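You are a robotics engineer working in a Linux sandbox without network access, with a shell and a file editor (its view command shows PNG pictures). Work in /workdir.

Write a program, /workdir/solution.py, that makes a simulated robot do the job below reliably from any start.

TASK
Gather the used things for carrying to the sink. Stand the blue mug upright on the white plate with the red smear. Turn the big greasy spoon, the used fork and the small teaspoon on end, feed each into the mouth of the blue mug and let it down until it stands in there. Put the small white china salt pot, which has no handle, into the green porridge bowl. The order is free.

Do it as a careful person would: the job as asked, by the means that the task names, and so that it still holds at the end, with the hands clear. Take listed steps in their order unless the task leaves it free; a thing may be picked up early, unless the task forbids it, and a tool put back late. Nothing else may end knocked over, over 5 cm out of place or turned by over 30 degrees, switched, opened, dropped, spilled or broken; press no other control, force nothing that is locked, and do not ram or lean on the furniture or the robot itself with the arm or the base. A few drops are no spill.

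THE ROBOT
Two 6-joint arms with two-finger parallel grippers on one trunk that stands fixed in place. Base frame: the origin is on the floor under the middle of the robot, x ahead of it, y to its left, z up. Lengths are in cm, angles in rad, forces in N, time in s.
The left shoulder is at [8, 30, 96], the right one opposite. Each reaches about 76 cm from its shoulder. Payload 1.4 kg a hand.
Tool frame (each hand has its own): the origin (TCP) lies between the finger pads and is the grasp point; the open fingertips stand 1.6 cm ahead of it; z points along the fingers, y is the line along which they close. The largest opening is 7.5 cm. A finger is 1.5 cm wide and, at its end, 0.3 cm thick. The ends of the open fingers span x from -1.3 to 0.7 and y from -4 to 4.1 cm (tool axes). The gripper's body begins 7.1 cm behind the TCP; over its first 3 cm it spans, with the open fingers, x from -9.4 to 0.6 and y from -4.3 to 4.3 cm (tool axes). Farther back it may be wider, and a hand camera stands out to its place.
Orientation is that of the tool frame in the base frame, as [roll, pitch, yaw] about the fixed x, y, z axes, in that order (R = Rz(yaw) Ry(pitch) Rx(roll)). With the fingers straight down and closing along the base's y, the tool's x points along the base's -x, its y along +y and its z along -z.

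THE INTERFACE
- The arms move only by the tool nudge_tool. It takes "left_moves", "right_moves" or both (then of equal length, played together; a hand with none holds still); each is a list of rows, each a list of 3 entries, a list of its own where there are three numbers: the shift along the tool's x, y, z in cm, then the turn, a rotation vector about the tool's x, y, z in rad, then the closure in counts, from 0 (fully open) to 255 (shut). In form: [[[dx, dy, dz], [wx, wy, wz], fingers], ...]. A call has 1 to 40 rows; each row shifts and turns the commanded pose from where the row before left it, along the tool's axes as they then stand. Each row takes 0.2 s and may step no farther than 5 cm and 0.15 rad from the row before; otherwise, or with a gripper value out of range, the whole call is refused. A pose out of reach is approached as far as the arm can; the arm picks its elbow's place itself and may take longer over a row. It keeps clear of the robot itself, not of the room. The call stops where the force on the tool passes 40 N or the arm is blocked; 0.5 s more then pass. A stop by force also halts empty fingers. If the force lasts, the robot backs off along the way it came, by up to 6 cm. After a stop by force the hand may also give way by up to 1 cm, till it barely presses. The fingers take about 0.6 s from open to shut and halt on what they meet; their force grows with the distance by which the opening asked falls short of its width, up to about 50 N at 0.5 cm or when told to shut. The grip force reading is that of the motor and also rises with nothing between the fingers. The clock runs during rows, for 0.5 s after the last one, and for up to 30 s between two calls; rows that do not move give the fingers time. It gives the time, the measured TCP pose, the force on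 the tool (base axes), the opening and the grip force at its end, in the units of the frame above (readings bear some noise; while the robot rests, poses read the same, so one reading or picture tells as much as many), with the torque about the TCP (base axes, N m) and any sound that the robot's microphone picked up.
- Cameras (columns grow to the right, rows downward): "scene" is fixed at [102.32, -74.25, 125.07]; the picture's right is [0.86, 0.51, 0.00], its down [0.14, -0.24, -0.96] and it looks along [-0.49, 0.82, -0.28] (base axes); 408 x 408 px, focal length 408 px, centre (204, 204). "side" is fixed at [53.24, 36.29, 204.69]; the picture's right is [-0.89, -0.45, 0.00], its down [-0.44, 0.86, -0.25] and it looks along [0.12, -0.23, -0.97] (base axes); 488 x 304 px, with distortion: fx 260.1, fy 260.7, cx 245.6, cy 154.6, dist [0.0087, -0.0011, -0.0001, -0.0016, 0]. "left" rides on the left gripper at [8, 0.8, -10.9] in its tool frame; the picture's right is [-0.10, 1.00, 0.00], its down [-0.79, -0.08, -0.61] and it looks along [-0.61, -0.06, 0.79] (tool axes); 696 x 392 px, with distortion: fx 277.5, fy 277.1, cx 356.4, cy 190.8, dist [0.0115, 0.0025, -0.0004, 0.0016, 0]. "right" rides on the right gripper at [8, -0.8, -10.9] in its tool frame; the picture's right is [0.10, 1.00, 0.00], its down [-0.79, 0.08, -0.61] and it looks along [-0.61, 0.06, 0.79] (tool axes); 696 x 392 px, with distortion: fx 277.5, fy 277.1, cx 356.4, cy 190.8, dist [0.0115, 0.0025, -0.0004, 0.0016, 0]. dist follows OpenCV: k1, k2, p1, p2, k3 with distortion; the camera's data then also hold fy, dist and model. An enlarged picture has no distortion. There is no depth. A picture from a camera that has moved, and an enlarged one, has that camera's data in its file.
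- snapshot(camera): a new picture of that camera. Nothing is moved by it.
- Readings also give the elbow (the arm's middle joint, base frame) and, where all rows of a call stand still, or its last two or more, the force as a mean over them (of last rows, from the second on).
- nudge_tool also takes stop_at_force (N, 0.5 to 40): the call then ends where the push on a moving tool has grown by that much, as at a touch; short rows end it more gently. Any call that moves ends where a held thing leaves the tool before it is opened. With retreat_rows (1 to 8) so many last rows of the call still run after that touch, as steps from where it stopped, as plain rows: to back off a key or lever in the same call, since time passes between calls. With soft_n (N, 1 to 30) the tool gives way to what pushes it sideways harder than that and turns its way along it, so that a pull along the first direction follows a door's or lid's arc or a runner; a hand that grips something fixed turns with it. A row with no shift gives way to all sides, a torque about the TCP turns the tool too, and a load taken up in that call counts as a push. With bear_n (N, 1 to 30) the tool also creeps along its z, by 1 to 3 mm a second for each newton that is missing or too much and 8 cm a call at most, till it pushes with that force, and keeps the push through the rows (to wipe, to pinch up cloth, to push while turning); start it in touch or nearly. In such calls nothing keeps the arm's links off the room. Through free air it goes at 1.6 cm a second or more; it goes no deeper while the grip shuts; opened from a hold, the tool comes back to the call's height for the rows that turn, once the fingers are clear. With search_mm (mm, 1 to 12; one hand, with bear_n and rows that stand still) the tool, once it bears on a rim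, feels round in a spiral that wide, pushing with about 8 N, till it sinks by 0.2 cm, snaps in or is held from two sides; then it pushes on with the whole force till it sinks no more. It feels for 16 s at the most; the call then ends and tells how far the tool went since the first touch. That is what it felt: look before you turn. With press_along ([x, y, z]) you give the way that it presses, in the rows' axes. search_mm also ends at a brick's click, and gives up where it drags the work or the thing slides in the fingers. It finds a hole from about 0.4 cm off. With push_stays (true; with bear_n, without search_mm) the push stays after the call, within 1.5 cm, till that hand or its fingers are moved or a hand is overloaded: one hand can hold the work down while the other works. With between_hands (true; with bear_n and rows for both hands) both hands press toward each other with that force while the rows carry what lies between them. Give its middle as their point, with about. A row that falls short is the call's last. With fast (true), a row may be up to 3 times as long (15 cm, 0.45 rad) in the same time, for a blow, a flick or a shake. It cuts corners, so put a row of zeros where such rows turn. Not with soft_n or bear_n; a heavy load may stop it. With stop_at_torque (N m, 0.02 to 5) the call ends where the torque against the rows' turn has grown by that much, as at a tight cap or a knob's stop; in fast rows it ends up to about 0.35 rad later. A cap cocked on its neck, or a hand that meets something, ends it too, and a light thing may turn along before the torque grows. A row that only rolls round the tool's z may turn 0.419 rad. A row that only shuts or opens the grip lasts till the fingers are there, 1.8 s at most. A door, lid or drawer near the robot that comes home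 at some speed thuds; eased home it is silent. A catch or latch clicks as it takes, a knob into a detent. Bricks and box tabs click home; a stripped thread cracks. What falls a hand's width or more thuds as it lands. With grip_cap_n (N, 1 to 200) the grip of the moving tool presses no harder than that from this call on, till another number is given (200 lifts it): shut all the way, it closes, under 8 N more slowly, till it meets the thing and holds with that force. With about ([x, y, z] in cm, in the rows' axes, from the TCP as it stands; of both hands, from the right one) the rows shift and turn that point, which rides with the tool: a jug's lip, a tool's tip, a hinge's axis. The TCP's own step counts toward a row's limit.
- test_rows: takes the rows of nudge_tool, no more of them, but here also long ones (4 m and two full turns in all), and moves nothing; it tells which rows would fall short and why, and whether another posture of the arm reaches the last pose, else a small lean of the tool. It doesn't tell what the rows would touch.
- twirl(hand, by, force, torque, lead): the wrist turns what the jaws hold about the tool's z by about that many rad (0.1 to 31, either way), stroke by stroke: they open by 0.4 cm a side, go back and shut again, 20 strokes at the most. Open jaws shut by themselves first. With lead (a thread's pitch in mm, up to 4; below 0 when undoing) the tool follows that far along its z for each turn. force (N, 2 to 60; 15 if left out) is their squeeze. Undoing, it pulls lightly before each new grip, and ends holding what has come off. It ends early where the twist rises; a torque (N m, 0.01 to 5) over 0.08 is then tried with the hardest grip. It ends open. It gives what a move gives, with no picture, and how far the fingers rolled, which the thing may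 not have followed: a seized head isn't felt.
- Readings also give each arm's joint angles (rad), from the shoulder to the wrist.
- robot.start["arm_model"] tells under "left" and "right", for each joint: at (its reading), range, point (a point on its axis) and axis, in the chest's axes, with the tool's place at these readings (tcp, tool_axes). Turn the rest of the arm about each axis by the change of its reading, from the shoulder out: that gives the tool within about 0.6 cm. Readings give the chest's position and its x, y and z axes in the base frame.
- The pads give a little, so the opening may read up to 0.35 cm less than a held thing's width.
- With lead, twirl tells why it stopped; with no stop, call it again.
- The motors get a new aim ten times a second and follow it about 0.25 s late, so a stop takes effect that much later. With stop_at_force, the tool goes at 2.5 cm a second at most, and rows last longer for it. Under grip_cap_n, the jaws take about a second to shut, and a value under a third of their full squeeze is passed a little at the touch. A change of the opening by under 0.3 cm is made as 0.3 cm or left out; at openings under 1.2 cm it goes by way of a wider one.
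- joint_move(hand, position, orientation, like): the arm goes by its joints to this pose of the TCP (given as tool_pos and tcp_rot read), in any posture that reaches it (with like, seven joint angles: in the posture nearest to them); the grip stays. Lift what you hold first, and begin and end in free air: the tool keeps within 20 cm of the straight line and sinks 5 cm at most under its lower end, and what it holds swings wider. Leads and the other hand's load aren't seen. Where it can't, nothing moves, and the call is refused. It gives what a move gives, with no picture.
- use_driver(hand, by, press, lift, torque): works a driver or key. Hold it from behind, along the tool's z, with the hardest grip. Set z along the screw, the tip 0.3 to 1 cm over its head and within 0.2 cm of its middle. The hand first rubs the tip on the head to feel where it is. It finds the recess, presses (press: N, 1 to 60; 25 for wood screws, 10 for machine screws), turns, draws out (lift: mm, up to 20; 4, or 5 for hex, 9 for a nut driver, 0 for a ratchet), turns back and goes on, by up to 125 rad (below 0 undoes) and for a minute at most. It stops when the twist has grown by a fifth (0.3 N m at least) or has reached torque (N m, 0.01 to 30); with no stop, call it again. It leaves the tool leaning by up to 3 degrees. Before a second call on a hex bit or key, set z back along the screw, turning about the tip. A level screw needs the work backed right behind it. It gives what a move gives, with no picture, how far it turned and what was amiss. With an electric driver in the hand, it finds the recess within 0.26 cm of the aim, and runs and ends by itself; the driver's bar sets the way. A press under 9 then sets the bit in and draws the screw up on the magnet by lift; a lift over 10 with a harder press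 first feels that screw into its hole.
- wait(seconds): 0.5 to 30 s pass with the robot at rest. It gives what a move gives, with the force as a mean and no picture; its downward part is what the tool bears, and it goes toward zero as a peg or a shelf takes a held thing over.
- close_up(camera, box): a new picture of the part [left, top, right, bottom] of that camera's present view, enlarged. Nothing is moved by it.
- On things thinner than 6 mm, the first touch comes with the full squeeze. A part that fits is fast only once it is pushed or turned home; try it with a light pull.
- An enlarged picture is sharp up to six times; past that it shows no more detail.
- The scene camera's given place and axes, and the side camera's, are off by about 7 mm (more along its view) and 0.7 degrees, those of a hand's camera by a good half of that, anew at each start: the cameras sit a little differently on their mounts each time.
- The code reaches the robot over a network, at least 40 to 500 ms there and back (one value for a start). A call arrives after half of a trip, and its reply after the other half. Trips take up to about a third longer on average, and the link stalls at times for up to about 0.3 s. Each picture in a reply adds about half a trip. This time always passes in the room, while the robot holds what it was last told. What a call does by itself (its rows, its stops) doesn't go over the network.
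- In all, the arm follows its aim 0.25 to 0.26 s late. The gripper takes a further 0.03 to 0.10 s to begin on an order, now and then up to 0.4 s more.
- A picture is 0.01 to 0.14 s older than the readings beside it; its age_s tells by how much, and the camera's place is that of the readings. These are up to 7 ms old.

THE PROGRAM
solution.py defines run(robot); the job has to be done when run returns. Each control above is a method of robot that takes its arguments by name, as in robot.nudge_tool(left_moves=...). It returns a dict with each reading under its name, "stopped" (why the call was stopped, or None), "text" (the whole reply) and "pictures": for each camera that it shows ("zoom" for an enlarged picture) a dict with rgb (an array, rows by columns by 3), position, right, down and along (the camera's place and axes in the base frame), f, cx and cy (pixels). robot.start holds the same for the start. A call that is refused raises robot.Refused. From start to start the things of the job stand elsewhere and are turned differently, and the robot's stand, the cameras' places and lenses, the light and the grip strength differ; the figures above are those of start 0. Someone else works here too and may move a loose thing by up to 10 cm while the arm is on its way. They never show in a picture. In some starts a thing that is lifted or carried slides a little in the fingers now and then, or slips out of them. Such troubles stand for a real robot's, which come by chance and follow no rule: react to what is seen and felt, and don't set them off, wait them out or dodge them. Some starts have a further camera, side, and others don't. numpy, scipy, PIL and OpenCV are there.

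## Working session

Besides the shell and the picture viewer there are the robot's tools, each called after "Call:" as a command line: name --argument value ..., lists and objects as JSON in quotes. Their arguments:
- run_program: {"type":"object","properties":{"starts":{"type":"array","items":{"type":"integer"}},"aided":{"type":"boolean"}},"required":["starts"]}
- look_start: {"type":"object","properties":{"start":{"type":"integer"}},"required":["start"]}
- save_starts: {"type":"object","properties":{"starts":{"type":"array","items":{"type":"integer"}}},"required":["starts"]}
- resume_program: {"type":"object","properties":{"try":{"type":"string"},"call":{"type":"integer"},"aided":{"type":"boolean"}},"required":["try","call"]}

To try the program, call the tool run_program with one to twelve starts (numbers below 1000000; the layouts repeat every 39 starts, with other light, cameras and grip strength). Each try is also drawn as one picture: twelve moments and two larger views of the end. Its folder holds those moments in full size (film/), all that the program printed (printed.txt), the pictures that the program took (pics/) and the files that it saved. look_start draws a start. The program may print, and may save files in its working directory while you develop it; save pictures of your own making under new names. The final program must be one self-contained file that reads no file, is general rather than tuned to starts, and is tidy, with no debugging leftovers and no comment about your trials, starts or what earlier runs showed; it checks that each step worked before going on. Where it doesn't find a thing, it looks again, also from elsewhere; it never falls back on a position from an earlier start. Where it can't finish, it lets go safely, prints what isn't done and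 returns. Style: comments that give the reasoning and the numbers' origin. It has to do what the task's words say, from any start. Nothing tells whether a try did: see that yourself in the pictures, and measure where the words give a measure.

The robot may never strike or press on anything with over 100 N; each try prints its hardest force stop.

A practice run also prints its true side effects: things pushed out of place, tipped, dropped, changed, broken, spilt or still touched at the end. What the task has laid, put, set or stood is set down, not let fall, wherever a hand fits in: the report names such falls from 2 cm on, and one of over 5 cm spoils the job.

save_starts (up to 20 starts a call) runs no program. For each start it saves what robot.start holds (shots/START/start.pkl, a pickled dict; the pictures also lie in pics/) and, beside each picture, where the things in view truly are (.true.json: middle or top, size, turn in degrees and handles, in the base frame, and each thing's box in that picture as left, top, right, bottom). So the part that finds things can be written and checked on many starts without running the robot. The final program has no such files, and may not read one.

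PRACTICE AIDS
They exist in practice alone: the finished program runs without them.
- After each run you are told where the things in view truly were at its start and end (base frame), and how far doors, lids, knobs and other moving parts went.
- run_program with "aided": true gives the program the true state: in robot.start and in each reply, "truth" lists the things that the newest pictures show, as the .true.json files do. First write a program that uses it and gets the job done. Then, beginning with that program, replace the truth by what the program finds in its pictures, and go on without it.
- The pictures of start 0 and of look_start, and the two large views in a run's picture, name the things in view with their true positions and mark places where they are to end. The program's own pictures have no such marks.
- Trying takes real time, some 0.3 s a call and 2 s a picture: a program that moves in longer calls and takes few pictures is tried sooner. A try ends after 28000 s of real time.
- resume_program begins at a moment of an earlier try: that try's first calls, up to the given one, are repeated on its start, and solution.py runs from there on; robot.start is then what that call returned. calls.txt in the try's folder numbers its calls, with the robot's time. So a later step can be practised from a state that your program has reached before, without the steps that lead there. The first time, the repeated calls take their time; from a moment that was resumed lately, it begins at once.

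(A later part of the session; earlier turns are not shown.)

```bash
cd /workdir; cat parts/50_plan.py parts/60_world.py
```

```text
# --------------------------------------------------------------------------------------------
# Room to move
# --------------------------------------------------------------------------------------------

class Room:
    """What one arm has to keep clear of.

    That is the worktop up to `floor`, the known things, the robot, and everything outside
    the polygon `bounds`, where tall things may stand that have not been looked at.
    """

    def __init__(self, bounds, things, balls, floor=COUNTER):
        self.walls = ConvexHull(bounds).equations
        self.things = [(thing, pose.inv()) for thing, pose in things.items()]
        self.balls, self.floor = balls, floor

    def clearance(self, balls, tips=0):
        """The least room around some balls. The first `tips` of them may touch the worktop."""
        centres = balls[..., :3]
        room = centres[..., 2] - self.floor
        room[..., :tips] = np.inf
        room = np.minimum(room, -(centres[..., :2] @ self.walls[:, :2].T + self.walls[:, 2]).max(-1)
                          + balls[..., 3])
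        for thing, back in self.things:
            local = back(centres)
            near = norm(local) < thing.size + 12
            room[near] = np.minimum(room[near], thing.distance(local[near]))
        return (np.minimum(room, ball_distance(centres, self.balls)) - balls[..., 3]).min(-1)


def optimise(cost, size):
    """Minimises a function on the unit cube: random points, then ever closer kin of the best."""
    points = RANDOM.random((3000 * size, size))
    costs = cost(points)
    for width in (0.2, 0.15, 0.1, 0.06, 0.04, 0.02):
        best = np.argsort(costs)[:40]
        changes = width * RANDOM.normal(size=(800, size)) * (RANDOM.random((800, size)) < 0.5)
        fresh = np.clip(points[RANDOM.choice(best, 800)] + changes, 0, 1)
        points, costs = np.vstack([points[best], fresh]), np.r_[costs[best], cost(fresh)]
    return points[costs.argmin()], costs.min()


def find_path(start, goal, spread, room_at, margin=2.0):
    """A short polyline between two states along which `room_at` stays above the margin.

    States are scaled so that a unit is about a centimetre. Random states near the straight
    line make a graph, and only the links of its shortest route are ever tested. Close to an
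    end that has less room than the margin, that end's room is enough.
    """
    ends = np.array([start, goal])
    end_room = np.minimum(room_at(ends), margin) - 0.25

    def free(states):
        needed = end_room + 0.15 * norm(states[:, None] - ends)
        return room_at(states) >= np.minimum(needed.min(1), margin)

    if free(subdivide(ends, 1.0)).all():
        return ends
    for width in (0.4, 1.0, 2.0):
        share = np.clip(RANDOM.uniform(-0.3, 1.3, (700, 1)), 0, 1)
        nodes = start + share * (goal - start) + width * spread * RANDOM.normal(
            size=(700, len(start))) * RANDOM.uniform(0.2, 1, (700, 1))
        nodes = np.vstack([ends, nodes[free(nodes)][:70]])
        costs, tested = norm(nodes[:, None] - nodes) + 4, set()
        for _ in range(400):
            before = dijkstra(costs, indices=0, return_predecessors=True)[1]
            if before[1] < 0:
                break
            route = [1]
            while route[0] != 0:
                route.insert(0, before[route[0]])
            for i, j in zip(route, route[1:]):
                if (i, j) not in tested and not free(subdivide(nodes[[i, j]], 1.0)).all():
                    costs[i, j] = costs[j, i] = 0
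                    break
                tested.add((i, j))
            else:
                return nodes[route]
    raise Setback("there is no free way")


# --------------------------------------------------------------------------------------------
# The workplace: looking around, and getting about in it
# --------------------------------------------------------------------------------------------

# About how far the hand moves for a radian of each joint.
JOINT_LEVER = np.array([45.0, 45, 35, 24, 18, 12])
# Folded up over its base and turned outward, an arm is out of the way and out of the pictures.
PARKED = np.array([-0.6, -0.55, 1.75, 1.3, np.pi / 2, 0])
TALLEST = COUNTER + 9.5  # The mugs are the tallest things near the worktop's front.
SURE = 0.25  # Outline scores are above this for a thing that is there, and below for chance fits.


class Workplace:
    def __init__(self, robot):
        self.link = Link(robot)
        self.arms = [Arm(self.link, name) for name in ("left", "right")]
        self.cameras = [FixedCamera(name, picture) for name, picture in robot.start["pictures"].items()
                        if name in ("scene", "side")]
        self.poses = {}  # Where each thing was last seen, unless it is in a hand.
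        self.clutter = np.zeros((0, 4))
        self.stone = np.zeros((0, 3))
        places = vec(*grid(np.arange(0.0, 95), np.arange(-105.0, 105)), COUNTER)
        self.places = places[self.reach(places) < 82]

    def reach(self, points):
        return np.minimum(*[norm((points - arm.base)[..., :2]) for arm in self.arms])

    def off_stone(self, points):
        """How far points lie outside the part of the worktop that has been seen."""
        return (points[..., :2] @ self.worktop[:, :2].T + self.worktop[:, 2]).max(-1)

    # ---- moving

    def room(self, arm, without=(), floor=COUNTER, near=50):
        """The room for an arm: `near` around the arms' bases, and as far as the things of the job."""
        other = self.arms[arm is self.arms[0]]
        bounds = [each.base + circle(near, 0, 16) for each in self.arms]
        bounds += [pose.p + circle(thing.size + 3, 0, 8) for thing, pose in self.poses.items()]
        bounds += [pose.p + circle(20, 0, 8) for thing, pose in self.poses.items() if thing is PLATE]
        # The trunk: a mast between the shoulders, and the bench that they stand on.
        trunk = [vec(-4, 0, np.arange(90, 150, 5), 6), vec(*grid([-2, 8], np.arange(-35, 36, 7)), 84, 8),
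                 vec(*arm.base[:2], [92, 97], 6)]
        things = {thing: pose for thing, pose in self.poses.items() if thing not in without}
        balls = np.vstack(trunk + [other.balls(other.joints, other.gap), self.clutter])
        return Room(np.vstack(bounds)[:, :2], things, balls, floor)

    @staticmethod
    def hand_room(arm, room, q, gap, tips=0):
        """Clearance of an arm at some joint angles, from the room and from itself."""
        balls = arm.balls(q, gap)
        hand, upper_arm = balls[..., :-9, None, :], balls[..., None, -3:, :]
        apart = norm((hand - upper_arm)[..., :3]) - (hand + upper_arm)[..., 3]
        return np.minimum(room.clearance(balls[..., :-3, :], tips), apart.min((-1, -2)))

    def room_at(self, arm, room, q):
        """Clearance of an arm and its load."""
        clearance = self.hand_room(arm, room, q, arm.gap)
        if arm.load:
            clearance = np.minimum(clearance, room.clearance(carry_balls(arm.fk(q) * arm.grasp, arm.load.balls)))
        return clearance

    def travel(self, arm, goal, room=None, speed=3.5):
        """Goes to some joint angles, around whatever is in the way."""
        room = room or self.room(arm)

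        def room_at(states):
            q = states / JOINT_LEVER
            limit = np.minimum(q - JOINT_LOW, JOINT_HIGH - q).min(-1)
            return np.where(limit > -0.02, self.room_at(arm, room, q), -9)

        path = find_path(arm.joints * JOINT_LEVER, goal * JOINT_LEVER, np.full(6, 14.0), room_at)
        arm.follow(path[1:] / JOINT_LEVER, speed)

    def carry(self, arm, goal):
        """Takes the load to a pose. China goes by a way on which it stays upright."""
        if arm.load in CUTLERY:
            return self.travel(arm, arm.ik(goal * arm.grasp.inv())[0])
        room, start = self.room(arm), arm.pose * arm.grasp

        def solve(states):  # The load's place, and its turn at a lever of 15 cm.
            turned = Pose(states[:, :3], Rotation.from_rotvec(states[:, 3:] / 15).as_matrix() @ start.R)
            return arm.ik(turned * arm.grasp.inv())

        def room_at(states):
            q, margin = solve(states)
            return np.minimum(self.room_at(arm, room, q), 2 + 100 * margin)

        path = find_path(np.r_[start.p, 0, 0, 0], np.r_[goal.p, 15 * (goal * start.inv()).turn()],
                         np.array([10, 10, 5, 0, 0, 4]), room_at)
        arm.follow(solve(subdivide(path, 0.5))[0], 2.5)

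    def park(self, arm, room=None):
        if np.abs(arm.joints - PARKED).max() > 0.05:
            self.travel(arm, PARKED, room)

    # ---- looking

    def take(self, source, box=None):
        """A new view, enlarged if a box is given, with the robot masked out of it."""
        if box is None:
            picture = self.link.call("snapshot", camera=source.name)["pictures"][source.name]
        else:
            picture = self.link.call("close_up", camera=source.name, box=box)["pictures"]["zoom"]
        view = View(source, picture)
        view.vessels = {thing: pose for thing, pose in self.poses.items() if thing in VESSELS}
        view.vessels.update({arm.load: arm.pose * arm.grasp for arm in self.arms if arm.load in VESSELS})
        for arm in self.arms:
            if arm is not source:
                view.hide_balls(arm.balls(arm.joints, arm.gap))
                continue
            for side in (1, -1):
                finger = np.array([[0.6, 0, 1.9], [-1.3, 0, 1.9], [0.6, 0.5, 1.9], [1.3, 2.5, -4.0],
                                   [1.3, 2.5, -6.2], [-6, 0, -4], [-9, 0, -6], [-9, 2, -6]])
                view.hide_hull(arm.pose((finger + [0, arm.gap / 2, 0]) * [1, side, 1]), 8)
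            view.hide_hull(arm.pose(vec(*grid([0.9, -9], [-4.8, 4.8], [-5.3, -8.5]))), 8)
        return view

    def zoom(self, camera, points, most=6.0):
        """An enlarged view of some points from a fixed camera; None if it cannot see them."""
        camera.overview.locate()
        uv, size = camera.overview.project(points), np.array(camera.overview.rgb.shape[1::-1])
        inside = ((uv > 0) & (uv < size)).all(1)
        if inside.mean() < 0.3:
            return None
        low, high = np.maximum(uv[inside].min(0) - 3, 0), np.minimum(uv[inside].max(0) + 3, size)
        half = size * max(((high - low) / size).max(), 1 / most) / 2
        middle = np.clip((low + high) / 2, half, size - half)
        return self.take(camera, np.r_[middle - half, middle + half].round().astype(int).tolist())

    def tiles(self, camera, area, detail=9.0, most=6):
        """Enlarged views that cover an area of the worktop at about `detail` pixels to the cm."""
        view, views = camera.overview, []
        view.locate()
        size = np.array(view.rgb.shape[1::-1])
        area = area[view.sees(area)]
        uv, left = view.project(area), np.ones(len(area), bool)
        halves = size / 2 / np.clip(detail / view.scale(area), 1, 6)[:, None]
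        middles = np.clip(uv, halves, size - halves)
        covers = (np.abs(uv - middles[:, None]) < 0.96 * halves[:, None]).all(-1)
        while len(views) < most and left.sum() > 0.04 * len(area):
            k = (covers & left).sum(1).argmax()
            left &= ~covers[k]
            box = np.r_[middles[k] - halves[k], middles[k] + halves[k]]
            views.append(self.take(camera, box.round().astype(int).tolist()))
        return views

    def glance(self, thing, pose, arms):
        """Views of a thing from the fixed cameras and from some hands, as they stand."""
        around = np.vstack([pose(thing.hull) + way for way in circle(3.0, 0, 4)])
        views = [self.zoom(camera, around) for camera in self.cameras] + [self.take(arm) for arm in arms]
        return [view for view in views if view]

    def refit(self, thing, views):
        """The pose of a thing that is still about where it was, and its score."""
        if thing in VESSELS:
            return refit_vessel(thing, self.poses[thing], views, 1.5)
        return fit_outline(thing, self.poses[thing], views, [0.8, 0.8, 0, 0, 0, 0.06])

    def viewpoints(self, arm, room, area, steepest=0.65, farthest=45):
        """Random postures that are clear, and how well the hand's camera sees an area from each."""
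        q = RANDOM.uniform([-1.3, -0.6, 0.5, -0.2, 0.7, -2.0], [1.3, 1.1, 2.4, 1.48, 2.45, 2.0], (30000, 6))
        tools = arm.fk(q)
        eyes = tools * arm.mount
        aim = tools.R @ [-0.3, 0, 0.95]  # The middle of the picture's free part.
        spot = eyes.p + aim * (eyes.p[:, 2:] - COUNTER) / np.maximum(-aim[:, 2:], 0.1)
        likely = (-aim[:, 2] > steepest - 0.1) & (tools.p[:, 2] > room.floor + 3) & (eyes.p[:, 2] < 135)
        likely[likely] = ball_distance(spot[likely], np.c_[area, np.zeros(len(area))]) < 8
        q = q[likely][:1500]
        q = q[self.room_at(arm, room, q) > 3]
        eyes = arm.fk(q) * arm.mount
        local = eyes.inv()(area)
        across, down = np.moveaxis(local[..., :2] / np.maximum(local[..., 2:], 1e-3), -1, 0)
        # The picture is free above the fingertips, and lower down to the sides of the hand.
        free = (np.abs(across) < 1.1) & (down > -0.62) & (down < np.maximum(np.abs(across) - 0.5, -0.2))
        steep = (eyes.p[:, 2:] - COUNTER) / norm(local)
        return q, free * (norm(local) < farthest) * np.clip((steep - steepest) / 0.15 + 0.5, 0, 1)

    def sweep(self, arm, room, area, unseen, least, most):
        """Views of an area from one hand, each the one that shows most that is still unseen."""
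        q, covers = self.viewpoints(arm, room, area)
        chosen, views = [], []
        while len(chosen) < min(most, len(q)):
            gains = covers @ (unseen + 0.05)
            # Unlike postures are what tells one joint's error from another's.
            for k in chosen:
                gains *= np.minimum(norm((q - q[k])[:, 3:]), 1.0)
            if len(chosen) >= least and (covers[gains.argmax()] * unseen).sum() < 0.025 * len(area):
                break
            chosen.append(gains.argmax())
            unseen *= 1 - 0.8 * covers[chosen[-1]]
        while chosen:
            k = min(chosen, key=lambda k: norm((q[k] - arm.joints) * JOINT_LEVER))
            chosen.remove(k)
            self.travel(arm, q[k], room)
            views.append(self.take(arm))
        return views

    def fit_mount(self, arm, views):
        """Finds where the camera sits from the fingers, which stay put while the room blurs away."""
        mean = View(arm, self.link.robot.start["pictures"][arm.name])
        mean.pose = arm.given_mount
        mean.fields = {0: np.mean([edge_field(view.rgb) for view in views], 0)}
        fits = [fit_outline(Fingers(), Pose(), [mean], [1.0, 1.0, 2.0, 0, 0, 0], Pose(R=mean.pose.R), 0.02)
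                for _ in range(4)]
        arm.mount = max(fits, key=lambda fit: fit[1])[0].inv() * arm.given_mount

    def survey(self):
        """Lifts the hands, looks the worktop over and calibrates. Gives the views and their area."""
        for arm in self.arms:
            # The hands may begin beside the worktop and below it: first straight up.
            # They lean back on the way, as the wrist cannot point straight down up there.
            tool = arm.pose
            if tool.p[2] < TALLEST + 3:
                arm.glide(Pose(vec(*tool.p[:2], TALLEST + 4), tool.R @ rot(1, -0.3)), speed=3.5)
            self.park(arm, self.room(arm, floor=TALLEST))
        for camera in self.cameras:
            camera.overview = self.take(camera)
        overviews = [camera.overview for camera in self.cameras]
        # The plate lies amid the other things. Without it, all in reach is searched.
        plate, score = find_vessel(PLATE, overviews, self.places)
        area = self.places[(self.places[:, :2] % 3 == 0).all(1)]
        area = area[(self.reach(area) > 22) & (self.reach(area) < 76)]
        if score > 0.05:
            area = area[norm(area - plate.p) < 50]
            area = area[(area - plate.p)[:, :2] @ plate.p[:2] > -25 * norm(plate.p[:2])]
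        groups = [self.tiles(camera, area) for camera in self.cameras]
        unseen = (self.reach(area) < 62) * 1.0
        for arm in self.arms:
            room = self.room(arm, floor=TALLEST + 1.5, near=54)
            views = self.sweep(arm, room, area, unseen, 6, 10)
            self.park(arm, room)
            if views:
                self.fit_mount(arm, views)
            groups += [[view] for view in views]
        groups = [group for group in groups if group]
        self.stone = calibrate(groups)
        self.worktop = ConvexHull(self.stone[:, :2]).equations
        return sum(groups, []), area
```

```bash
cd /workdir; cat parts/70_holds.py parts/80_job.py; cat dev/wrap.py dev/exp6.py dev/tape.py dev/build.sh dev/sub.py
```

```text
# --------------------------------------------------------------------------------------------
# Ways to hold the things. Each maps points of the unit cube to tool poses and their costs.
# --------------------------------------------------------------------------------------------

def span(share, low, high):
    return low + share * (high - low)


def barrier(x):
    """A cost that is small for ample x, 1 at x = 1, and 8 where nothing is left."""
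    return np.where(x > 0.25, 1 / np.maximum(x, 0.25), 8 - 16 * x)


def placed(R, tool_point, at):
    """The tool poses with the given axes that bring a point of the hand to some places."""
    return Pose(at - (R @ np.asarray(tool_point, float)[..., None])[..., 0], R)


class RimHold:
    """The mug is wider than the jaws open, so they pinch its wall, to the left or the right."""

    opening, widths, lift = 3.2, (0.1, 1.9), 3.2
    slack = [0.8, 0.5, 0.8, 0.15, 0.2, 0.15]

    @staticmethod
    def tools(thing, pose, heading, u):
        yaw, tilt, side = heading + span(u[:, 0], -1.3, 1.3), span(u[:, 1], 0.3, 1.22), np.sign(u[:, 2] - 0.5)
        # The flat inner pad spans a chord of 3.9 cm. The flatter the hand, the less deep it dips.
        front, slope = 1.9 - 1.45 * tilt, np.tan(tilt + 0.095)
        depth = np.minimum(2.3, (3.9 - front) / slope)
        corner = vec((depth * slope - front) / 2, 3.4 * side, thing.height - depth)
        tools = standing(pose.p, pose.p[..., 2], yaw) * placed(pointing(0, tilt), [0.47, 0, 1.57], corner)
        from_handle = np.abs(wrap(yaw + side * np.pi / 2 - pose.yaw))
        return tools, (np.maximum(tilt - 0.6, 0) / 0.5) ** 2 + barrier((from_handle - 0.7) / 0.15)

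    @staticmethod
    def way_out(tools):
        return 4.0 * UP


class BellyHold:
    """The pot just fits between the jaws. Above its belly they have 0.3 cm a side to spare."""

    opening, widths, lift = FULL_GAP, (5.0, 7.35), 2.5
    slack = [0.8, 0.3, 0.8, 0.1, 0.3, 0.1]

    @staticmethod
    def tools(thing, pose, heading, u):
        yaw, tilt, height = heading + span(u[:, 0], -1.3, 1.3), span(u[:, 1], 0, 1.4), span(u[:, 2], 5.6, 6.8)
        tools = standing(pose.p, pose.p[..., 2], yaw) * placed(pointing(0, tilt), [-0.1, 0, 0.9], vec(0, 0, height))
        return tools, 0.7 * u[:, 2] ** 2 + 0.2 * tilt

    @staticmethod
    def way_out(tools):
        return 2.0 * UP - 4.0 * tools.R[..., 2]


class HandleHold:
    """Cutlery is taken across its handle, with the fingertips down on the worktop."""

    opening, widths, lift = 2.8, (0.1, 1.8), 4.0
    slack = [2.0, 0.4, 0.5, 0.3, 0.3, 0.08]
    TIPS = np.array([[x, y, z] for x, z in ((0.47, 1.57), (-0.2, 1.68), (-0.9, 1.23)) for y in (-1.5, 1.5)])

    @classmethod
    def tools(cls, thing, pose, heading, u):
        along = span(u[:, 0], -0.75, 0.25) * thing.size
        pitch, roll = span(u[:, 1], -0.9, 0.9), span(u[:, 2], -0.5, 0.5)
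        R = rot(0, roll) @ pointing(np.pi * (u[:, 3] > 0.5), pitch)
        lowest = (R[:, 2] @ cls.TIPS.T).min(-1)
        # The handle comes to lie between the pads, 0.7 cm or its own height above their ends.
        point = thing.point(along)
        inward = (point[:, 2] + lowest + (R[:, 2] @ [-0.2, 0, 0]) * -1) / R[:, 2, 2]
        tools = pose * placed(R, vec(-0.2, 0, inward), point)
        # Jaws that lean sideways must still reach below the handle with the higher finger.
        bite = point[:, 2] - 1.5 * np.abs(np.sin(roll))
        return tools, barrier(bite / 0.25) + (roll / 0.35) ** 2 + (pitch / 0.9) ** 2

    @staticmethod
    def way_out(tools):
        return 4.0 * UP


HOLDS = {MUG: RimHold, POT: BellyHold, TEASPOON: HandleHold, FORK: HandleHold, SPOON: HandleHold}


# --------------------------------------------------------------------------------------------
# The job
# --------------------------------------------------------------------------------------------

HOMES = {POT: BOWL, MUG: PLATE, FORK: MUG, SPOON: MUG, TEASPOON: MUG}
WORKABLE = 9.0  # Plans that cost more than this have a joint or a clearance at its limit.


class Job(Workplace):
    # ---- planning

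    def strain(self, arm, room, cost, stops):
        """Adds the cost of joints near their limits and of tight room to that of some plans.

        Each stop gives tool poses, the opening, and the load's poses or None. Room is costly
        to test, so that only the likelier plans are.
        """
        solved = [arm.ik(tools) for tools, _, _ in stops]
        cost = cost + barrier(np.min([margin for _, margin in solved], 0) / 0.04)
        likely = np.argsort(cost + 2 * RANDOM.random(len(cost)))[:250]
        hand, load = np.full((2, len(likely)), np.inf)
        for (q, _), (_, gap, loads) in zip(solved, stops):
            hand = np.minimum(hand, self.hand_room(arm, room, q[likely], gap, TIP_COUNT))
            if loads is not None:
                balls = carry_balls(loads[1][likely], loads[0].balls)
                load = np.minimum(load, room.clearance(balls, len(loads[0].balls)))
        total = cost + 1000
        total[likely] = cost[likely] + barrier(hand / 0.5) + barrier(load / 0.4)
        return total

    def picking(self, arm, thing, pose, u):
        """Tool poses, their costs, and the stops on the way to them."""
        hold = HOLDS[thing]
        tools, cost = hold.tools(thing, pose, bearing(pose.p - arm.base), u)
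        ways = (0, hold.way_out(tools), hold.lift * UP)
        return tools, cost, [(tools.shifted(way), hold.opening, None) for way in ways]

    def homing(self, thing, grasps, u):
        """Poses for a thing in its home, their costs, and the stops on the way down to them."""
        home = HOMES[thing]
        floor = self.poses[home].p + home.floor * UP
        across, along = span(u[:, :2], -1, 1).T
        if thing in VESSELS:
            # Leaning a little, or off the middle, brings a far home within reach.
            room, lean = (2.0, 0.1) if thing is MUG else (1.2, 0.26)
            leans = Pose.of(vec(0, 0, 0, *span(u[:, 2:4], -lean, lean).T, 0))
            goals = (leans * standing([0, 0], 0, span(u[:, 4], -4, 4))).shifted(
                floor + vec(room * across, room * along, 0.8 * thing.radius * np.sin(leans.tilt)))
            cost = 0.6 * (across ** 2 + along ** 2) + (leans.tilt / lean) ** 2
            rises = (0.8, 4.0) if thing is MUG else (0.8, 4.0, 7.5)
        else:
            # Head down, or its weight would lever a long piece out over the rim. It leans away
            # from the robot, so that it comes to rest with its handle out of the next one's way.
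            away = bearing(floor) + span(u[:, 2], -1.0, 1.0)
            lean = span(u[:, 3], 0.1, 0.45)
            R = rot(2, away) @ rot(1, lean + np.pi / 2) @ rot(0, span(u[:, 4], -4, 4))
            foot = floor + (rot(2, away) @ vec(span(u[:, 1], -2.6, 0), 1.5 * across, 0)[..., None])[..., 0]
            goals = placed(R, thing.point(thing.size), foot)
            cost = 0.5 * span(u[:, 2], -1, 1) ** 2 + ((lean - 0.3) / 0.3) ** 2
            rises = (1.6, 4.0, 7.0, 10.5)
        tools = goals * grasps.inv()
        stops = [(tools, HOLDS[thing].opening, None), (tools.shifted(4 * UP), HOLDS[thing].opening, None)]
        return goals, cost, stops + [(tools.shifted(rise * UP), 1.0, (thing, goals.shifted(rise * UP))) for rise in rises]

    def direct_plan(self, arm, thing):
        """The best tool pose for taking a thing straight to its home, and its cost."""
        pose, room = self.poses[thing], self.room(arm, without=[thing])

        def cost(u):
            tools, pick_cost, pick_stops = self.picking(arm, thing, pose, u[:, :4])
            _, home_cost, home_stops = self.homing(thing, tools.inv() * pose, u[:, 4:])
            return self.strain(arm, room, pick_cost + home_cost, pick_stops + home_stops)

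        u, total = optimise(cost, 9)
        return total, self.picking(arm, thing, pose, u[None, :4])[0][0], u

    def homing_plan(self, arm, thing):
        """The best pose in its home for the thing that an arm holds."""
        room = self.room(arm)

        def cost(u):
            return self.strain(arm, room, *self.homing(thing, arm.grasp, u)[1:])

        u, total = optimise(cost, 5)
        if total > WORKABLE:
            raise Setback(f"the {thing.name} cannot be put in as it is held")
        return self.homing(thing, arm.grasp, u[None])[0][0]

    # ---- doing

    def pick_up(self, arm, thing, tool):
        hold, pose = HOLDS[thing], self.poses[thing]
        arm.open_to(hold.opening)
        self.travel(arm, arm.ik(tool.shifted(hold.way_out(tool)))[0])
        seen, score = self.refit(thing, self.glance(thing, pose, [arm]))
        if thing in VESSELS:
            tool = tool.shifted(seen.p - pose.p)
        else:
            tool = seen * pose.inv() * tool
        self.poses[thing] = seen
        arm.settle(tool.shifted(hold.way_out(tool)))
        if thing in VESSELS:
            arm.glide(tool, 1.0)
            arm.settle(tool)
            arm.open_to(0)
        else:
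            arm.glide(tool.shifted(UP), 1.0)
            arm.settle(tool.shifted(UP))
            arm.touch_down(2, 1.0, then=[1.8, 1.8, 1.8, 0, 0, 0, 0])
        if not hold.widths[0] < arm.gap < hold.widths[1]:
            raise Setback(f"the {thing.name} is not between the jaws")
        arm.load, arm.grasp = thing, arm.pose.inv() * self.poses.pop(thing)
        arm.glide(tool.shifted(hold.lift * UP), 1.0)

    def look_at_load(self, arm):
        thing = arm.load
        pose = arm.pose * arm.grasp
        pose, score = fit_outline(thing, pose, self.glance(thing, pose, [arm]), HOLDS[thing].slack, arm.pose)
        arm.grasp = arm.pose.inv() * pose
        return score

    def put_in(self, arm):
        thing = arm.load
        home = HOMES[thing]
        rise = (home.height - home.floor + 2) * UP
        self.look_at_load(arm)
        self.carry(arm, self.homing_plan(arm, thing).shifted(rise))
        self.poses[home], score = self.refit(home, self.glance(home, self.poses[home], [arm]))
        self.look_at_load(arm)
        goal = self.homing_plan(arm, thing)
        self.carry(arm, goal.shifted(rise))
        tool = goal * arm.grasp.inv()
        arm.settle(tool.shifted(rise))
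        last = 1.0 if thing in VESSELS else 3.0
        arm.glide(tool.shifted(last * UP), 1.0)
        arm.settle(tool.shifted(last * UP))
        arm.touch_down(2 if thing in VESSELS else 1, last)
        self.poses[thing] = arm.pose * arm.grasp
        arm.load = None
        arm.open_to(HOLDS[thing].opening)
        arm.glide(arm.pose.shifted(4 * UP), 1.0)


# ======== development wrapper ========
import pickle, time, traceback, os
LOG = open('log.txt', 'w', buffering=1)
np.set_printoptions(suppress=True, linewidth=200)
def log(*a):
    print(*[np.round(x, 2) if isinstance(x, (float, np.ndarray, np.floating)) else x for x in a], file=LOG)
class Recorder:
    def __init__(self, robot, drop=(), start=None, offset=0):
        self.robot, self.Refused, self.tape, self.truth, self.offset = robot, robot.Refused, [], {}, offset
        start = start or robot.start
        self.start = dict(start); self.start['pictures'] = {k: v for k, v in start['pictures'].items() if k not in drop}
        self.note(robot.start)
    def note(self, r):
        for t in r.get('truth') or []: self.truth[t['name']] = t
    def __getattr__(self, name):
        def call(**k):
            try: r = getattr(self.robot, name)(**k)
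            except self.Refused as e:
                log('   REFUSED', name, e); self.offset += 1; raise
            self.tape.append((name, k, r)); self.note(r)
            odd = [l[:150] for l in r['text'].split('\n') if ':' not in l[:24] and 'joints allow' not in l and name == 'nudge_tool']
            if odd or r['stopped']: log('   !!', self.n(), r['stopped'], odd)
            return r
        return call
    def n(self): return len(self.tape) + self.offset
    def save(self):
        for _, _, r in self.tape:
            for p in r.get('pictures', {}).values(): p['rgb'] = cv2.imencode('.png', p['rgb'])[1]
        pickle.dump((self.start, self.tape), open('tape.pkl', 'wb'))
ALL = {t.name: t for t in VESSELS + CUTLERY}
NAMES = {MUG:'used mug',PLATE:'used side plate',BOWL:'porridge bowl',POT:'china salt pot',COFFEE:'mug of coffee',SPOON:'greasy spoon',FORK:'used fork',TEASPOON:'teaspoon'}
def ps(p): return '[%.2f %.2f %.2f y%.0f t%.1f]' % (*p.p, np.degrees(p.yaw), np.degrees(p.tilt))
def fmt(x):
    if isinstance(x, Pose): return ps(x) if x.p.ndim == 1 else 'poses'
    if hasattr(x, 'name'): return x.name
    if isinstance(x, (tuple, list)): return '(' + ' '.join(fmt(y) for y in x[:6]) + ')'
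    if isinstance(x, dict): return '{' + ' '.join(fmt(k) + ':' + fmt(v) for k, v in x.items()) + '}'
    if isinstance(x, (float, np.floating)): return '%.2f' % x
    if isinstance(x, np.ndarray): return str(np.round(x, 2)) if x.size < 10 else 'arr'
    if isinstance(x, View): return x.source.name
    if isinstance(x, (int, str, bool, np.bool_)) or x is None: return str(x)
    return type(x).__name__
DEPTH = [0]; REC = [None]
def traced(cls, *names, after=None):
    for name in names:
        def make(f, name):
            def g(self, *a, **k):
                d = '  ' * DEPTH[0]; DEPTH[0] += 1; n0 = REC[0].n()
                try: r = f(self, *a, **k)
                except Setback as e:
                    log(d + '%d %s%s SETBACK %s' % (n0, name, fmt(a), e)); raise
                finally: DEPTH[0] -= 1
                log(d + '%d-%d %s%s%s %s' % (n0, REC[0].n(), name, fmt(a), '' if r is None else ' -> ' + fmt(r), after(self, *a) if after else ''))
                return r
            return g
        if hasattr(cls, name): setattr(cls, name, make(getattr(cls, name), name))
def checkpoint(w, tag=''):
    skip = ('link', 'arms', 'cameras', 'places')
    def enc(x):
        if isinstance(x, Pose): return ('P', np.array(x.p), np.array(x.R))
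        if isinstance(x, (Vessel, Cutlery)): return ('T', x.name)
        if isinstance(x, dict): return ('D', [(enc(k), enc(v)) for k, v in x.items()])
        if isinstance(x, (list, set)): return ('L' if isinstance(x, list) else 'S', [enc(v) for v in x])
        return ('V', x)
    st = dict(w=enc({k: v for k, v in vars(w).items() if k not in skip}), start=REC[0].start, n=REC[0].n(), readings={k: v for k, v in w.link.readings.items() if k != 'pictures'},
              src={s.name: enc({k: v for k, v in vars(s).items() if k not in ('link', 'overview')}) for s in w.arms + w.cameras})
    pickle.dump(st, open('ck_%d.pkl' % REC[0].n(), 'wb')); log('CHECKPOINT', REC[0].n(), tag)
def restore(robot, path):
    st = pickle.load(open(path, 'rb'))
    def dec(x):
        return {'P': lambda: Pose(x[1], x[2]), 'T': lambda: ALL[x[1]], 'D': lambda: {dec(k): dec(v) for k, v in x[1]}, 'L': lambda: [dec(v) for v in x[1]], 'S': lambda: {dec(v) for v in x[1]}, 'V': lambda: x[1]}[x[0]]()
    REC[0] = rec = Recorder(robot, start=st['start'], offset=st['n']); w = Job(rec); vars(w).update(dec(st['w']))
    for s in w.arms + w.cameras: vars(s).update(dec(st['src'][s.name]))
    w.link.readings = st['readings']
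    return w
def truth_of(thing):
    t = REC[0].truth.get(NAMES[thing])
    return '' if not t else 'TRUE %s y%s t%s' % (t['centre'], t['yaw'], t.get('tilt'))
traced(Arm, 'settle', 'touch_down', 'open_to', after=lambda s, *a: 'at %s gap %.2f F%s' % (ps(s.pose), s.gap, np.array(s.reading('contact_force'))))
traced(Job, 'direct_plan', 'homing_plan', 'refit', 'carry', 'pick_up', 'put_in', 'survey')
traced(Job, 'look_at_load', after=lambda s, arm: 'grasp p%s r%s load %s gap %.2f %s' % (arm.grasp.p.round(2), np.degrees(arm.grasp.turn()).round(), ps(arm.pose * arm.grasp), arm.gap, truth_of(arm.load)))
def run(robot):
    REC[0] = rec = Recorder(robot)
    try:
        w = Job(rec)
        views, area = w.survey()
        pl = w.places[w.off_stone(w.places) < 7]
        for th in (PLATE, MUG, BOWL, COFFEE, POT):
            p, sc = find_vessel(th, views, pl); w.poses[th] = p; log(th.name, p.p, sc); pl = pl[norm(pl - p.p) > th.radius + 2]
        for th, (p, sc) in find_cutlery(CUTLERY, views, (w.off_stone(MAP) < 7) & (w.reach(MAP) < 76)).items():
            w.poses[th] = p; log(th.name, p.p, sc)
        for th in HOMES:
            checkpoint(w, th.name)
            plans = [w.direct_plan(a, th) for a in w.arms]; k = int(plans[1][0] < plans[0][0]); arm = w.arms[k]
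            w.pick_up(arm, th, plans[k][1]); w.put_in(arm)
            if th in VESSELS: w.poses[th] = standing(w.poses[th].p, COUNTER + HOMES[th].floor, w.poses[th].yaw)
            else: del w.poses[th]
            w.park(arm)
            if th in VESSELS: w.poses[th] = w.refit(th, w.glance(th, w.poses[th], []))[0]
            else: w.glance(MUG, w.poses[MUG].shifted(5 * UP), [])
            log(truth_of(th))
    except Exception:
        log(traceback.format_exc())
    rec.save()
from t_start import *
import sol, pickle
def load(d):
    S,tape=pickle.load(open(f'/workdir/runs/{d}/tape.pkl','rb'))
    for _,_,r in tape:
        for p in r.get('pictures',{}).values():
            if p['rgb'].ndim<3: p['rgb']=cv2.imdecode(p['rgb'],cv2.IMREAD_COLOR)
    return S,tape
class Player:
    class Refused(Exception): pass
    def __init__(s,S): s.start=S; s.next=None
    def snapshot(s,**k): return s.next
    def close_up(s,**k): return s.next
def replay(d,drop=(),upto=None):
    """all views on a tape, with the masks that the program would have made"""
    S,tape=load(d); S=dict(S); S['pictures']={k:v for k,v in S['pictures'].items() if k not in drop}
    P=Player(S); w=Workplace(P); src={x.name:x for x in w.arms+w.cameras}; views=[]
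    for i,(name,k,r) in enumerate(tape[:upto]):
        if name in('snapshot','close_up'):
            if k['camera'] not in src: continue
            P.next=r; v=w.take(src[k['camera']],k.get('box')); v.index=i+1; v.zoom=name=='close_up'; v.readings=w.link.readings; views.append(v)
        elif 't' in r: w.link.readings=r
    return w,views
def save(name,im): cv2.imwrite('/workdir/dev/'+name,np.ascontiguousarray(np.clip(im,0,255).astype(np.uint8)[...,::-1]))
def draw(im,v,segs,col=(255,0,0),k=1):
    for a,b in v.project(segs):
        if abs(a).max()<5000 and abs(b).max()<5000: cv2.line(im,tuple(((a+.5)*k*16-8).astype(int)),tuple(((b+.5)*k*16-8).astype(int)),col,1,cv2.LINE_AA,4)
#!/bin/bash
# build.sh [experiment file]: joins the parts; with an experiment, adds the recorder and it
cd /workdir
cat parts/*.py > dev/sol.py
if [ -n "$1" ]; then cat parts/*.py dev/wrap.py dev/$1 > solution.py; else cp dev/sol.py solution.py; fi
def sub(f,a,b):
    f='/workdir/parts/'+f; s=open(f).read(); assert s.count(a)==1,(f,a,s.count(a)); open(f,'w').write(s.replace(a,b))

def cut(f,a,b,new):
    f='/workdir/parts/'+f; s=open(f).read(); assert s.count(a)==1,(a,s.count(a)); i=s.index(a); j=s.index(b,i) if b else len(s); open(f,'w').write(s[:i]+new+s[j:])
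```

```bash
cd /workdir; ls runs/010_start26 runs/010_start26/film runs/010_start26/pics; cat runs/010_start26/log.txt | head -120
```

```text
runs/010_start26:
calls.txt
ck_116.pkl
ck_152.pkl
ck_40.pkl
ck_75.pkl
film
film.png
log.txt
pics
printed.txt
solution.py
tape.pkl

runs/010_start26/film:
00_0s.png
01_15s.png
02_31s.png
03_52s.png
04_72s.png
05_113s.png
06_127s.png
07_159s.png
08_189s.png
09_225s.png
10_252s.png
11_293s.png

runs/010_start26/pics:
000_left.json
000_left.png
000_right.json
000_right.png
000_scene.json
000_scene.png
000_side.json
000_side.png
005_scene.json
005_scene.png
006_side.json
006_side.png
007_zoom.json
007_zoom.png
008_zoom.json
008_zoom.png
009_zoom.json
009_zoom.png
010_zoom.json
010_zoom.png
011_zoom.json
011_zoom.png
014_left.json
014_left.png
016_left.json
016_left.png
019_left.json
019_left.png
021_left.json
021_left.png
024_left.json
024_left.png
026_left.json
026_left.png
029_left.json
029_left.png
032_left.json
032_left.png
037_right.json
037_right.png
040_right.json
040_right.png
042_right.json
042_right.png
045_right.json
045_right.png
047_right.json
047_right.png
050_right.json
050_right.png
056_zoom.json
056_zoom.png
057_zoom.json
057_zoom.png
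058_left.json
058_left.png
071_zoom.json
071_zoom.png
072_zoom.json
072_zoom.png
073_left.json
073_left.png
076_zoom.json
076_zoom.png
077_zoom.json
077_zoom.png
078_left.json
078_left.png
079_zoom.json
079_zoom.png
080_zoom.json
080_zoom.png
081_left.json
081_left.png
092_zoom.json
092_zoom.png
093_zoom.json
093_zoom.png
097_zoom.json
097_zoom.png
098_zoom.json
098_zoom.png
099_right.json
099_right.png
112_zoom.json
112_zoom.png
113_zoom.json
113_zoom.png
114_right.json
114_right.png
117_zoom.json
117_zoom.png
118_zoom.json
118_zoom.png
119_right.json
119_right.png
120_zoom.json
120_zoom.png
121_zoom.json
121_zoom.png
122_right.json
122_right.png
138_zoom.json
138_zoom.png
139_zoom.json
139_zoom.png
142_zoom.json
142_zoom.png
143_zoom.json
143_zoom.png
144_left.json
144_left.png
155_zoom.json
155_zoom.png
156_zoom.json
156_zoom.png
157_left.json
157_left.png
159_zoom.json
159_zoom.png
160_zoom.json
160_zoom.png
161_left.json
161_left.png
162_zoom.json
162_zoom.png
163_zoom.json
163_zoom.png
164_left.json
164_left.png
178_zoom.json
178_zoom.png
179_zoom.json
179_zoom.png
182_zoom.json
182_zoom.png
183_zoom.json
183_zoom.png
184_right.json
184_right.png
0-40 survey() -> ((scene side side side side left) arr) 
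plate [47.77  4.15 90.  ] 0.38
blue mug [ 63.65 -15.46  90.  ] 0.51
green bowl [62.62 37.05 90.  ] 0.38
yellow mug [69.47 18.02 90.  ] 0.51
salt pot [40.66 29.65 90.  ] 0.47
teaspoon [ 36.67 -26.25  90.  ] 0.6
fork [49.75 18.78 90.  ] 0.54
big spoon [ 48.67 -20.02  90.  ] 0.53
CHECKPOINT 40 salt pot
40-40 direct_plan(left salt pot) -> (1.07 [40.09 30.21 96.20 y136 t125.0] [0.21 0.69 0.14 0.2  0.57 0.54 0.51 0.56 0.6 ]) 
40-40 direct_plan(right salt pot) -> (326.85 [40.67 28.76 96.93 y-89 t104.7] [0.71 0.94 1.   0.42 0.   0.03 1.   0.   0.4 ]) 
  40-41 open_to(7.50) at [21.53 40.78 110.78 y-146 t144.2] gap 7.49 F[0.8 0.1 0.2]
  45-45 refit(salt pot (scene side left)) -> ([40.53 29.71 90.00 y0 t0.0] 0.35) 
  45-49 settle([37.60 32.54 100.49 y136 t125.0]) at [37.71 32.82 100.75 y136 t124.8] gap 7.49 F[ 0.4 -0.4 -1.9]
  50-53 settle([39.96 30.27 96.20 y136 t125.0]) at [40.01 30.24 96.30 y136 t125.1] gap 7.49 F[-3.3 -1.8 -1.1]
  53-54 open_to(0) at [40.00 30.26 96.26 y137 t125.2] gap 6.34 F[-0.8 -0.9 -0.6]
40-55 pick_up(left salt pot [40.09 30.21 96.20 y136 t125.0]) 
  55-58 look_at_load(left) -> 0.45 grasp p[ 4.57 -0.13  4.2 ] r[ -46. -117.   26.] load [39.89 29.80 92.05 y-1 t1.8] gap 6.34 TRUE [40.4, 29.6, 95.6] y-104.0 t1
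  58-58 homing_plan(left salt pot) -> [62.73 36.96 91.19 y52 t1.9] 
  58-59 carry(left [62.73 36.96 98.89 y52 t1.9]) 
  62-62 refit(green bowl (scene side left)) -> ([62.61 36.98 90.00 y0 t0.0] 0.28) 
  62-65 look_at_load(left) -> 0.39 grasp p[ 4.54 -0.08  3.89] r[ -48. -125.   20.] load [62.33 36.74 99.38 y50 t5.9] gap 6.34 TRUE [62.9, 36.4, 102.7] y-52.0 t1
  65-65 homing_plan(left salt pot) -> [62.61 36.98 91.22 y46 t2.4] 
  65-66 carry(left [62.61 36.98 98.92 y46 t2.4]) 
  66-66 settle([62.53 36.99 104.90 y-176 t129.8]) at [62.57 36.97 104.96 y-176 t129.6] gap 6.34 F[-12.   -1.7  -7.6]
  67-69 settle([62.53 36.99 98.20 y-176 t129.8]) at [62.59 37.00 98.09 y-176 t129.8] gap 6.34 F[ 4.7  0.4 -1.2]
  69-70 touch_down(2 1.00) at [62.86 37.03 97.35 y-176 t128.7] gap 6.34 F[ 6.  -0.1  0.9]
  70-71 open_to(7.50) at [62.98 37.06 97.45 y-176 t128.0] gap 7.49 F[6.2 1.3 0.4]
55-72 put_in(left) 
75-75 refit(salt pot (scene side)) -> ([63.09 36.79 91.10 y46 t0.0] 0.41) 
TRUE [63.4, 36.8, 94.5] y-56.0 t0
CHECKPOINT 75 blue mug
75-75 direct_plan(left blue mug) -> (111.04 [65.54 -12.59 99.50 y155 t110.1] [0.59 1.   1.   0.34 0.49 0.56 0.52 0.6  0.38]) 
75-75 direct_plan(right blue mug) -> (1.11 [62.16 -12.39 98.61 y-149 t132.4] [0.62 0.58 0.74 0.47 0.5  0.49 0.49 0.49 0.45]) 
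  75-76 open_to(3.20) at [21.29 -40.23 110.23 y146 t146.7] gap 3.17 F[0.8 0.5 0.8]
  80-80 refit(blue mug (scene side right)) -> ([63.67 -15.52 90.00 y-28 t0.0] 0.26) 
  80-84 settle([62.18 -12.45 102.61 y-149 t132.4]) at [62.12 -12.32 101.96 y-149 t132.8] gap 3.17 F[ 2.   0.3 -2.3]
  85-89 settle([62.18 -12.45 98.61 y-149 t132.4]) at [62.26 -12.44 99.38 y-148 t131.9] gap 3.17 F[ 0.1  0.6 -0.9]
  89-90 open_to(0) at [62.44 -12.49 99.52 y-148 t131.5] gap 0.58 F[-0.4 -0.5 -0.2]
75-91 pick_up(right blue mug [62.16 -12.39 98.61 y-149 t132.4]) 
  91-94 look_at_load(right) -> 0.37 grasp p[ 6.62 -3.46  6.64] r[  57. -124.  -22.] load [62.84 -15.43 90.47 y-18 t3.0] gap 0.58 TRUE [65.1, -16.1, 94.8] y-20.0 t4
  94-94 homing_plan(right blue mug) -> [47.70 4.12 90.91 y8 t0.3] 
  94-95 carry(right [47.70 4.12 94.01 y8 t0.3]) 
  98-98 refit(plate (scene side right)) -> ([47.97 2.35 90.00 y0 t0.0] 0.04) 
  98-101 look_at_load(right) -> 0.31 grasp p[ 6.55 -3.24  6.61] r[  57. -123.  -20.] load [47.45 3.38 92.87 y9 t1.9] gap 0.58 TRUE [49.8, 3.5, 97.2] y5.0 t3
  101-101 homing_plan(right blue mug) -> [48.05 2.34 90.91 y10 t0.2] 
  101-102 carry(right [48.05 2.34 94.01 y10 t0.2]) 
  102-105 settle([44.81 4.17 103.13 y-119 t134.1]) at [44.93 4.18 103.05 y-120 t134.1] gap 0.58 F[ 0.2  0.  -1.2]
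  106-110 settle([44.81 4.17 101.03 y-119 t134.1]) at [44.82 4.25 101.26 y-119 t133.9] gap 0.58 F[-1.5 -0.6 -1.1]
  110-111 touch_down(2 1.00) at [44.88 4.19 101.05 y-119 t133.9] gap 0.58 F[1.3 0.2 2.9]
  111-112 open_to(3.20) at [44.81 4.37 101.04 y-118 t133.6] gap 3.17 F[3.9 1.9 3.1]
91-113 put_in(right) 
116-116 refit(blue mug (scene side)) -> ([47.48 2.88 90.90 y36 t0.0] 0.10) 
TRUE [49.5, 4.0, 96.3] y10.0 t18
CHECKPOINT 116 fork
116-116 direct_plan(left fork) -> (1.48 [52.28 18.90 91.65 y-177 t164.1] [0.44 0.65 0.5  0.69 0.66 0.3  0.53 0.73 0.92]) 
116-116 direct_plan(right fork) -> (60.64 [50.86 18.14 92.06 y162 t133.7] [0.5  0.87 0.   0.75 0.9  0.23 0.76 1.   0.95]) 
  116-117 open_to(2.80) at [21.34 40.81 110.75 y-146 t144.4] gap 2.86 F[-1.6  1.2 -1.7]
  121-121 refit(fork (scene side left)) -> ([49.57 18.70 90.00 y179 t0.0] 0.14) 
  121-125 settle([52.10 18.66 95.65 y179 t164.1]) at [51.99 18.52 96.43 y179 t163.7] gap 2.86 F[-8.8  3.  -3.1]
  126-127 settle([52.10 18.66 92.65 y179 t164.1]) at [52.12 18.57 92.62 y179 t164.2] gap 2.86 F[ 2.9  0.2 -0.4]
  127-128 touch_down(2 1.00) at [52.10 18.89 91.55 y178 t163.1] gap 0.84 F[ 5.  -0.3  4.4]
116-129 pick_up(left fork [52.28 18.90 91.65 y-177 t164.1]) 
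  129-132 look_at_load(left) -> 0.38 grasp p[ 3.3  -0.47  0.84] r[-161.   -2.   18.] load [49.15 18.11 93.46 y175 t18.6] gap 0.82 TRUE [49.6, 18.5, 94.5] y178.0 t2
  132-132 homing_plan(left fork) -> [50.71 2.43 100.34 y-179 t74.0] 
  132-133 carry(left [50.71 2.43 111.14 y-179 t74.0]) 
  136-136 refit(blue mug (scene side left)) -> ([47.86 4.13 90.90 y124 t0.0] 0.02) 
  136-139 look_at_load(left) -> 0.09 grasp p[ 4.2  -0.37  0.94] r[-162.   -7.    7.] load [50.78 2.44 109.94 y171 t80.3] gap 0.84 TRUE [53.1, 2.9, 111.1] y-9.0 t110
  139-139 homing_plan(left fork) -> [50.75 4.00 100.50 y-175 t76.5] 
  139-140 carry(left [50.75 4.00 111.30 y-175 t76.5]) 
  140-141 settle([50.73 5.02 115.50 y-148 t100.9]) at [50.78 4.98 115.52 y-147 t100.7] gap 0.84 F[ 2.  -1.5 -1.2]
  142-146 settle([50.73 5.02 107.70 y-148 t100.9]) at [50.78 5.06 107.65 y-149 t101.2] gap 0.84 F[ 1.2 -2.1  0.3]
  146-147 touch_down(1 3.00) at [50.86 4.85 104.81 y-145 t100.1] gap 0.84 F[1.3 0.1 1.7]
  147-148 open_to(2.80) at [50.89 4.75 104.96 y-142 t99.5] gap 2.83 F[-0.8  0.   1.9]
129-149 put_in(left) 
TRUE [44.2, 7.4, 91.5] y-30.0 t179
CHECKPOINT 152 big spoon
152-152 direct_plan(left big spoon) -> (47.70 [50.47 -15.53 92.02 y37 t131.1] [0.4  0.9  1.   0.36 0.85 0.35 0.98 0.44 0.92]) 
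152-152 direct_plan(right big spoon) -> (1.16 [49.91 -17.84 91.65 y-120 t169.8] [0.45 0.6  0.51 0.95 0.48 0.82 0.54 0.5  0.08]) 
  152-153 open_to(2.80) at [21.35 -40.08 110.48 y146 t145.8] gap 2.76 F[1.9 0.6 2.9]
  157-157 refit(big spoon (scene side right)) -> ([48.96 -21.23 90.00 y-121 t0.0] 0.14) 
  157-161 settle([50.24 -19.07 95.65 y-121 t169.8]) at [50.09 -19.06 95.91 y-120 t169.8] gap 2.76 F[-0.8  0.7 -1.6]
  162-166 settle([50.24 -19.07 92.65 y-121 t169.8]) at [50.30 -19.10 92.76 y-121 t169.6] gap 2.76 F[5.9 1.3 3.8]
  166-167 touch_down(2 1.00) at [49.89 -19.14 91.60 y-121 t170.3] gap 0.00 F[3.6 0.4 4.9]
152 pick_up(right big spoon [49.91 -17.84 91.65 y-120 t169.8]) SETBACK the big spoon is not between the jaws
Traceback (most recent call last):
  File "solution.py", line 1596, in run
    w.pick_up(arm, th, plans[k][1]); w.put_in(arm)
    ~~~~~~~~~^^^^^^^^^^^^^^^^^^^^^^
  File "solution.py", line 1550, in g
    try: r = f(self, *a, **k)
             ~^^^^^^^^^^^^^^^
  File "solution.py", line 1469, in pick_up
    raise Setback(f"the {thing.name} is not between the jaws")
<run_path>.Setback: the big spoon is not between the jaws
```

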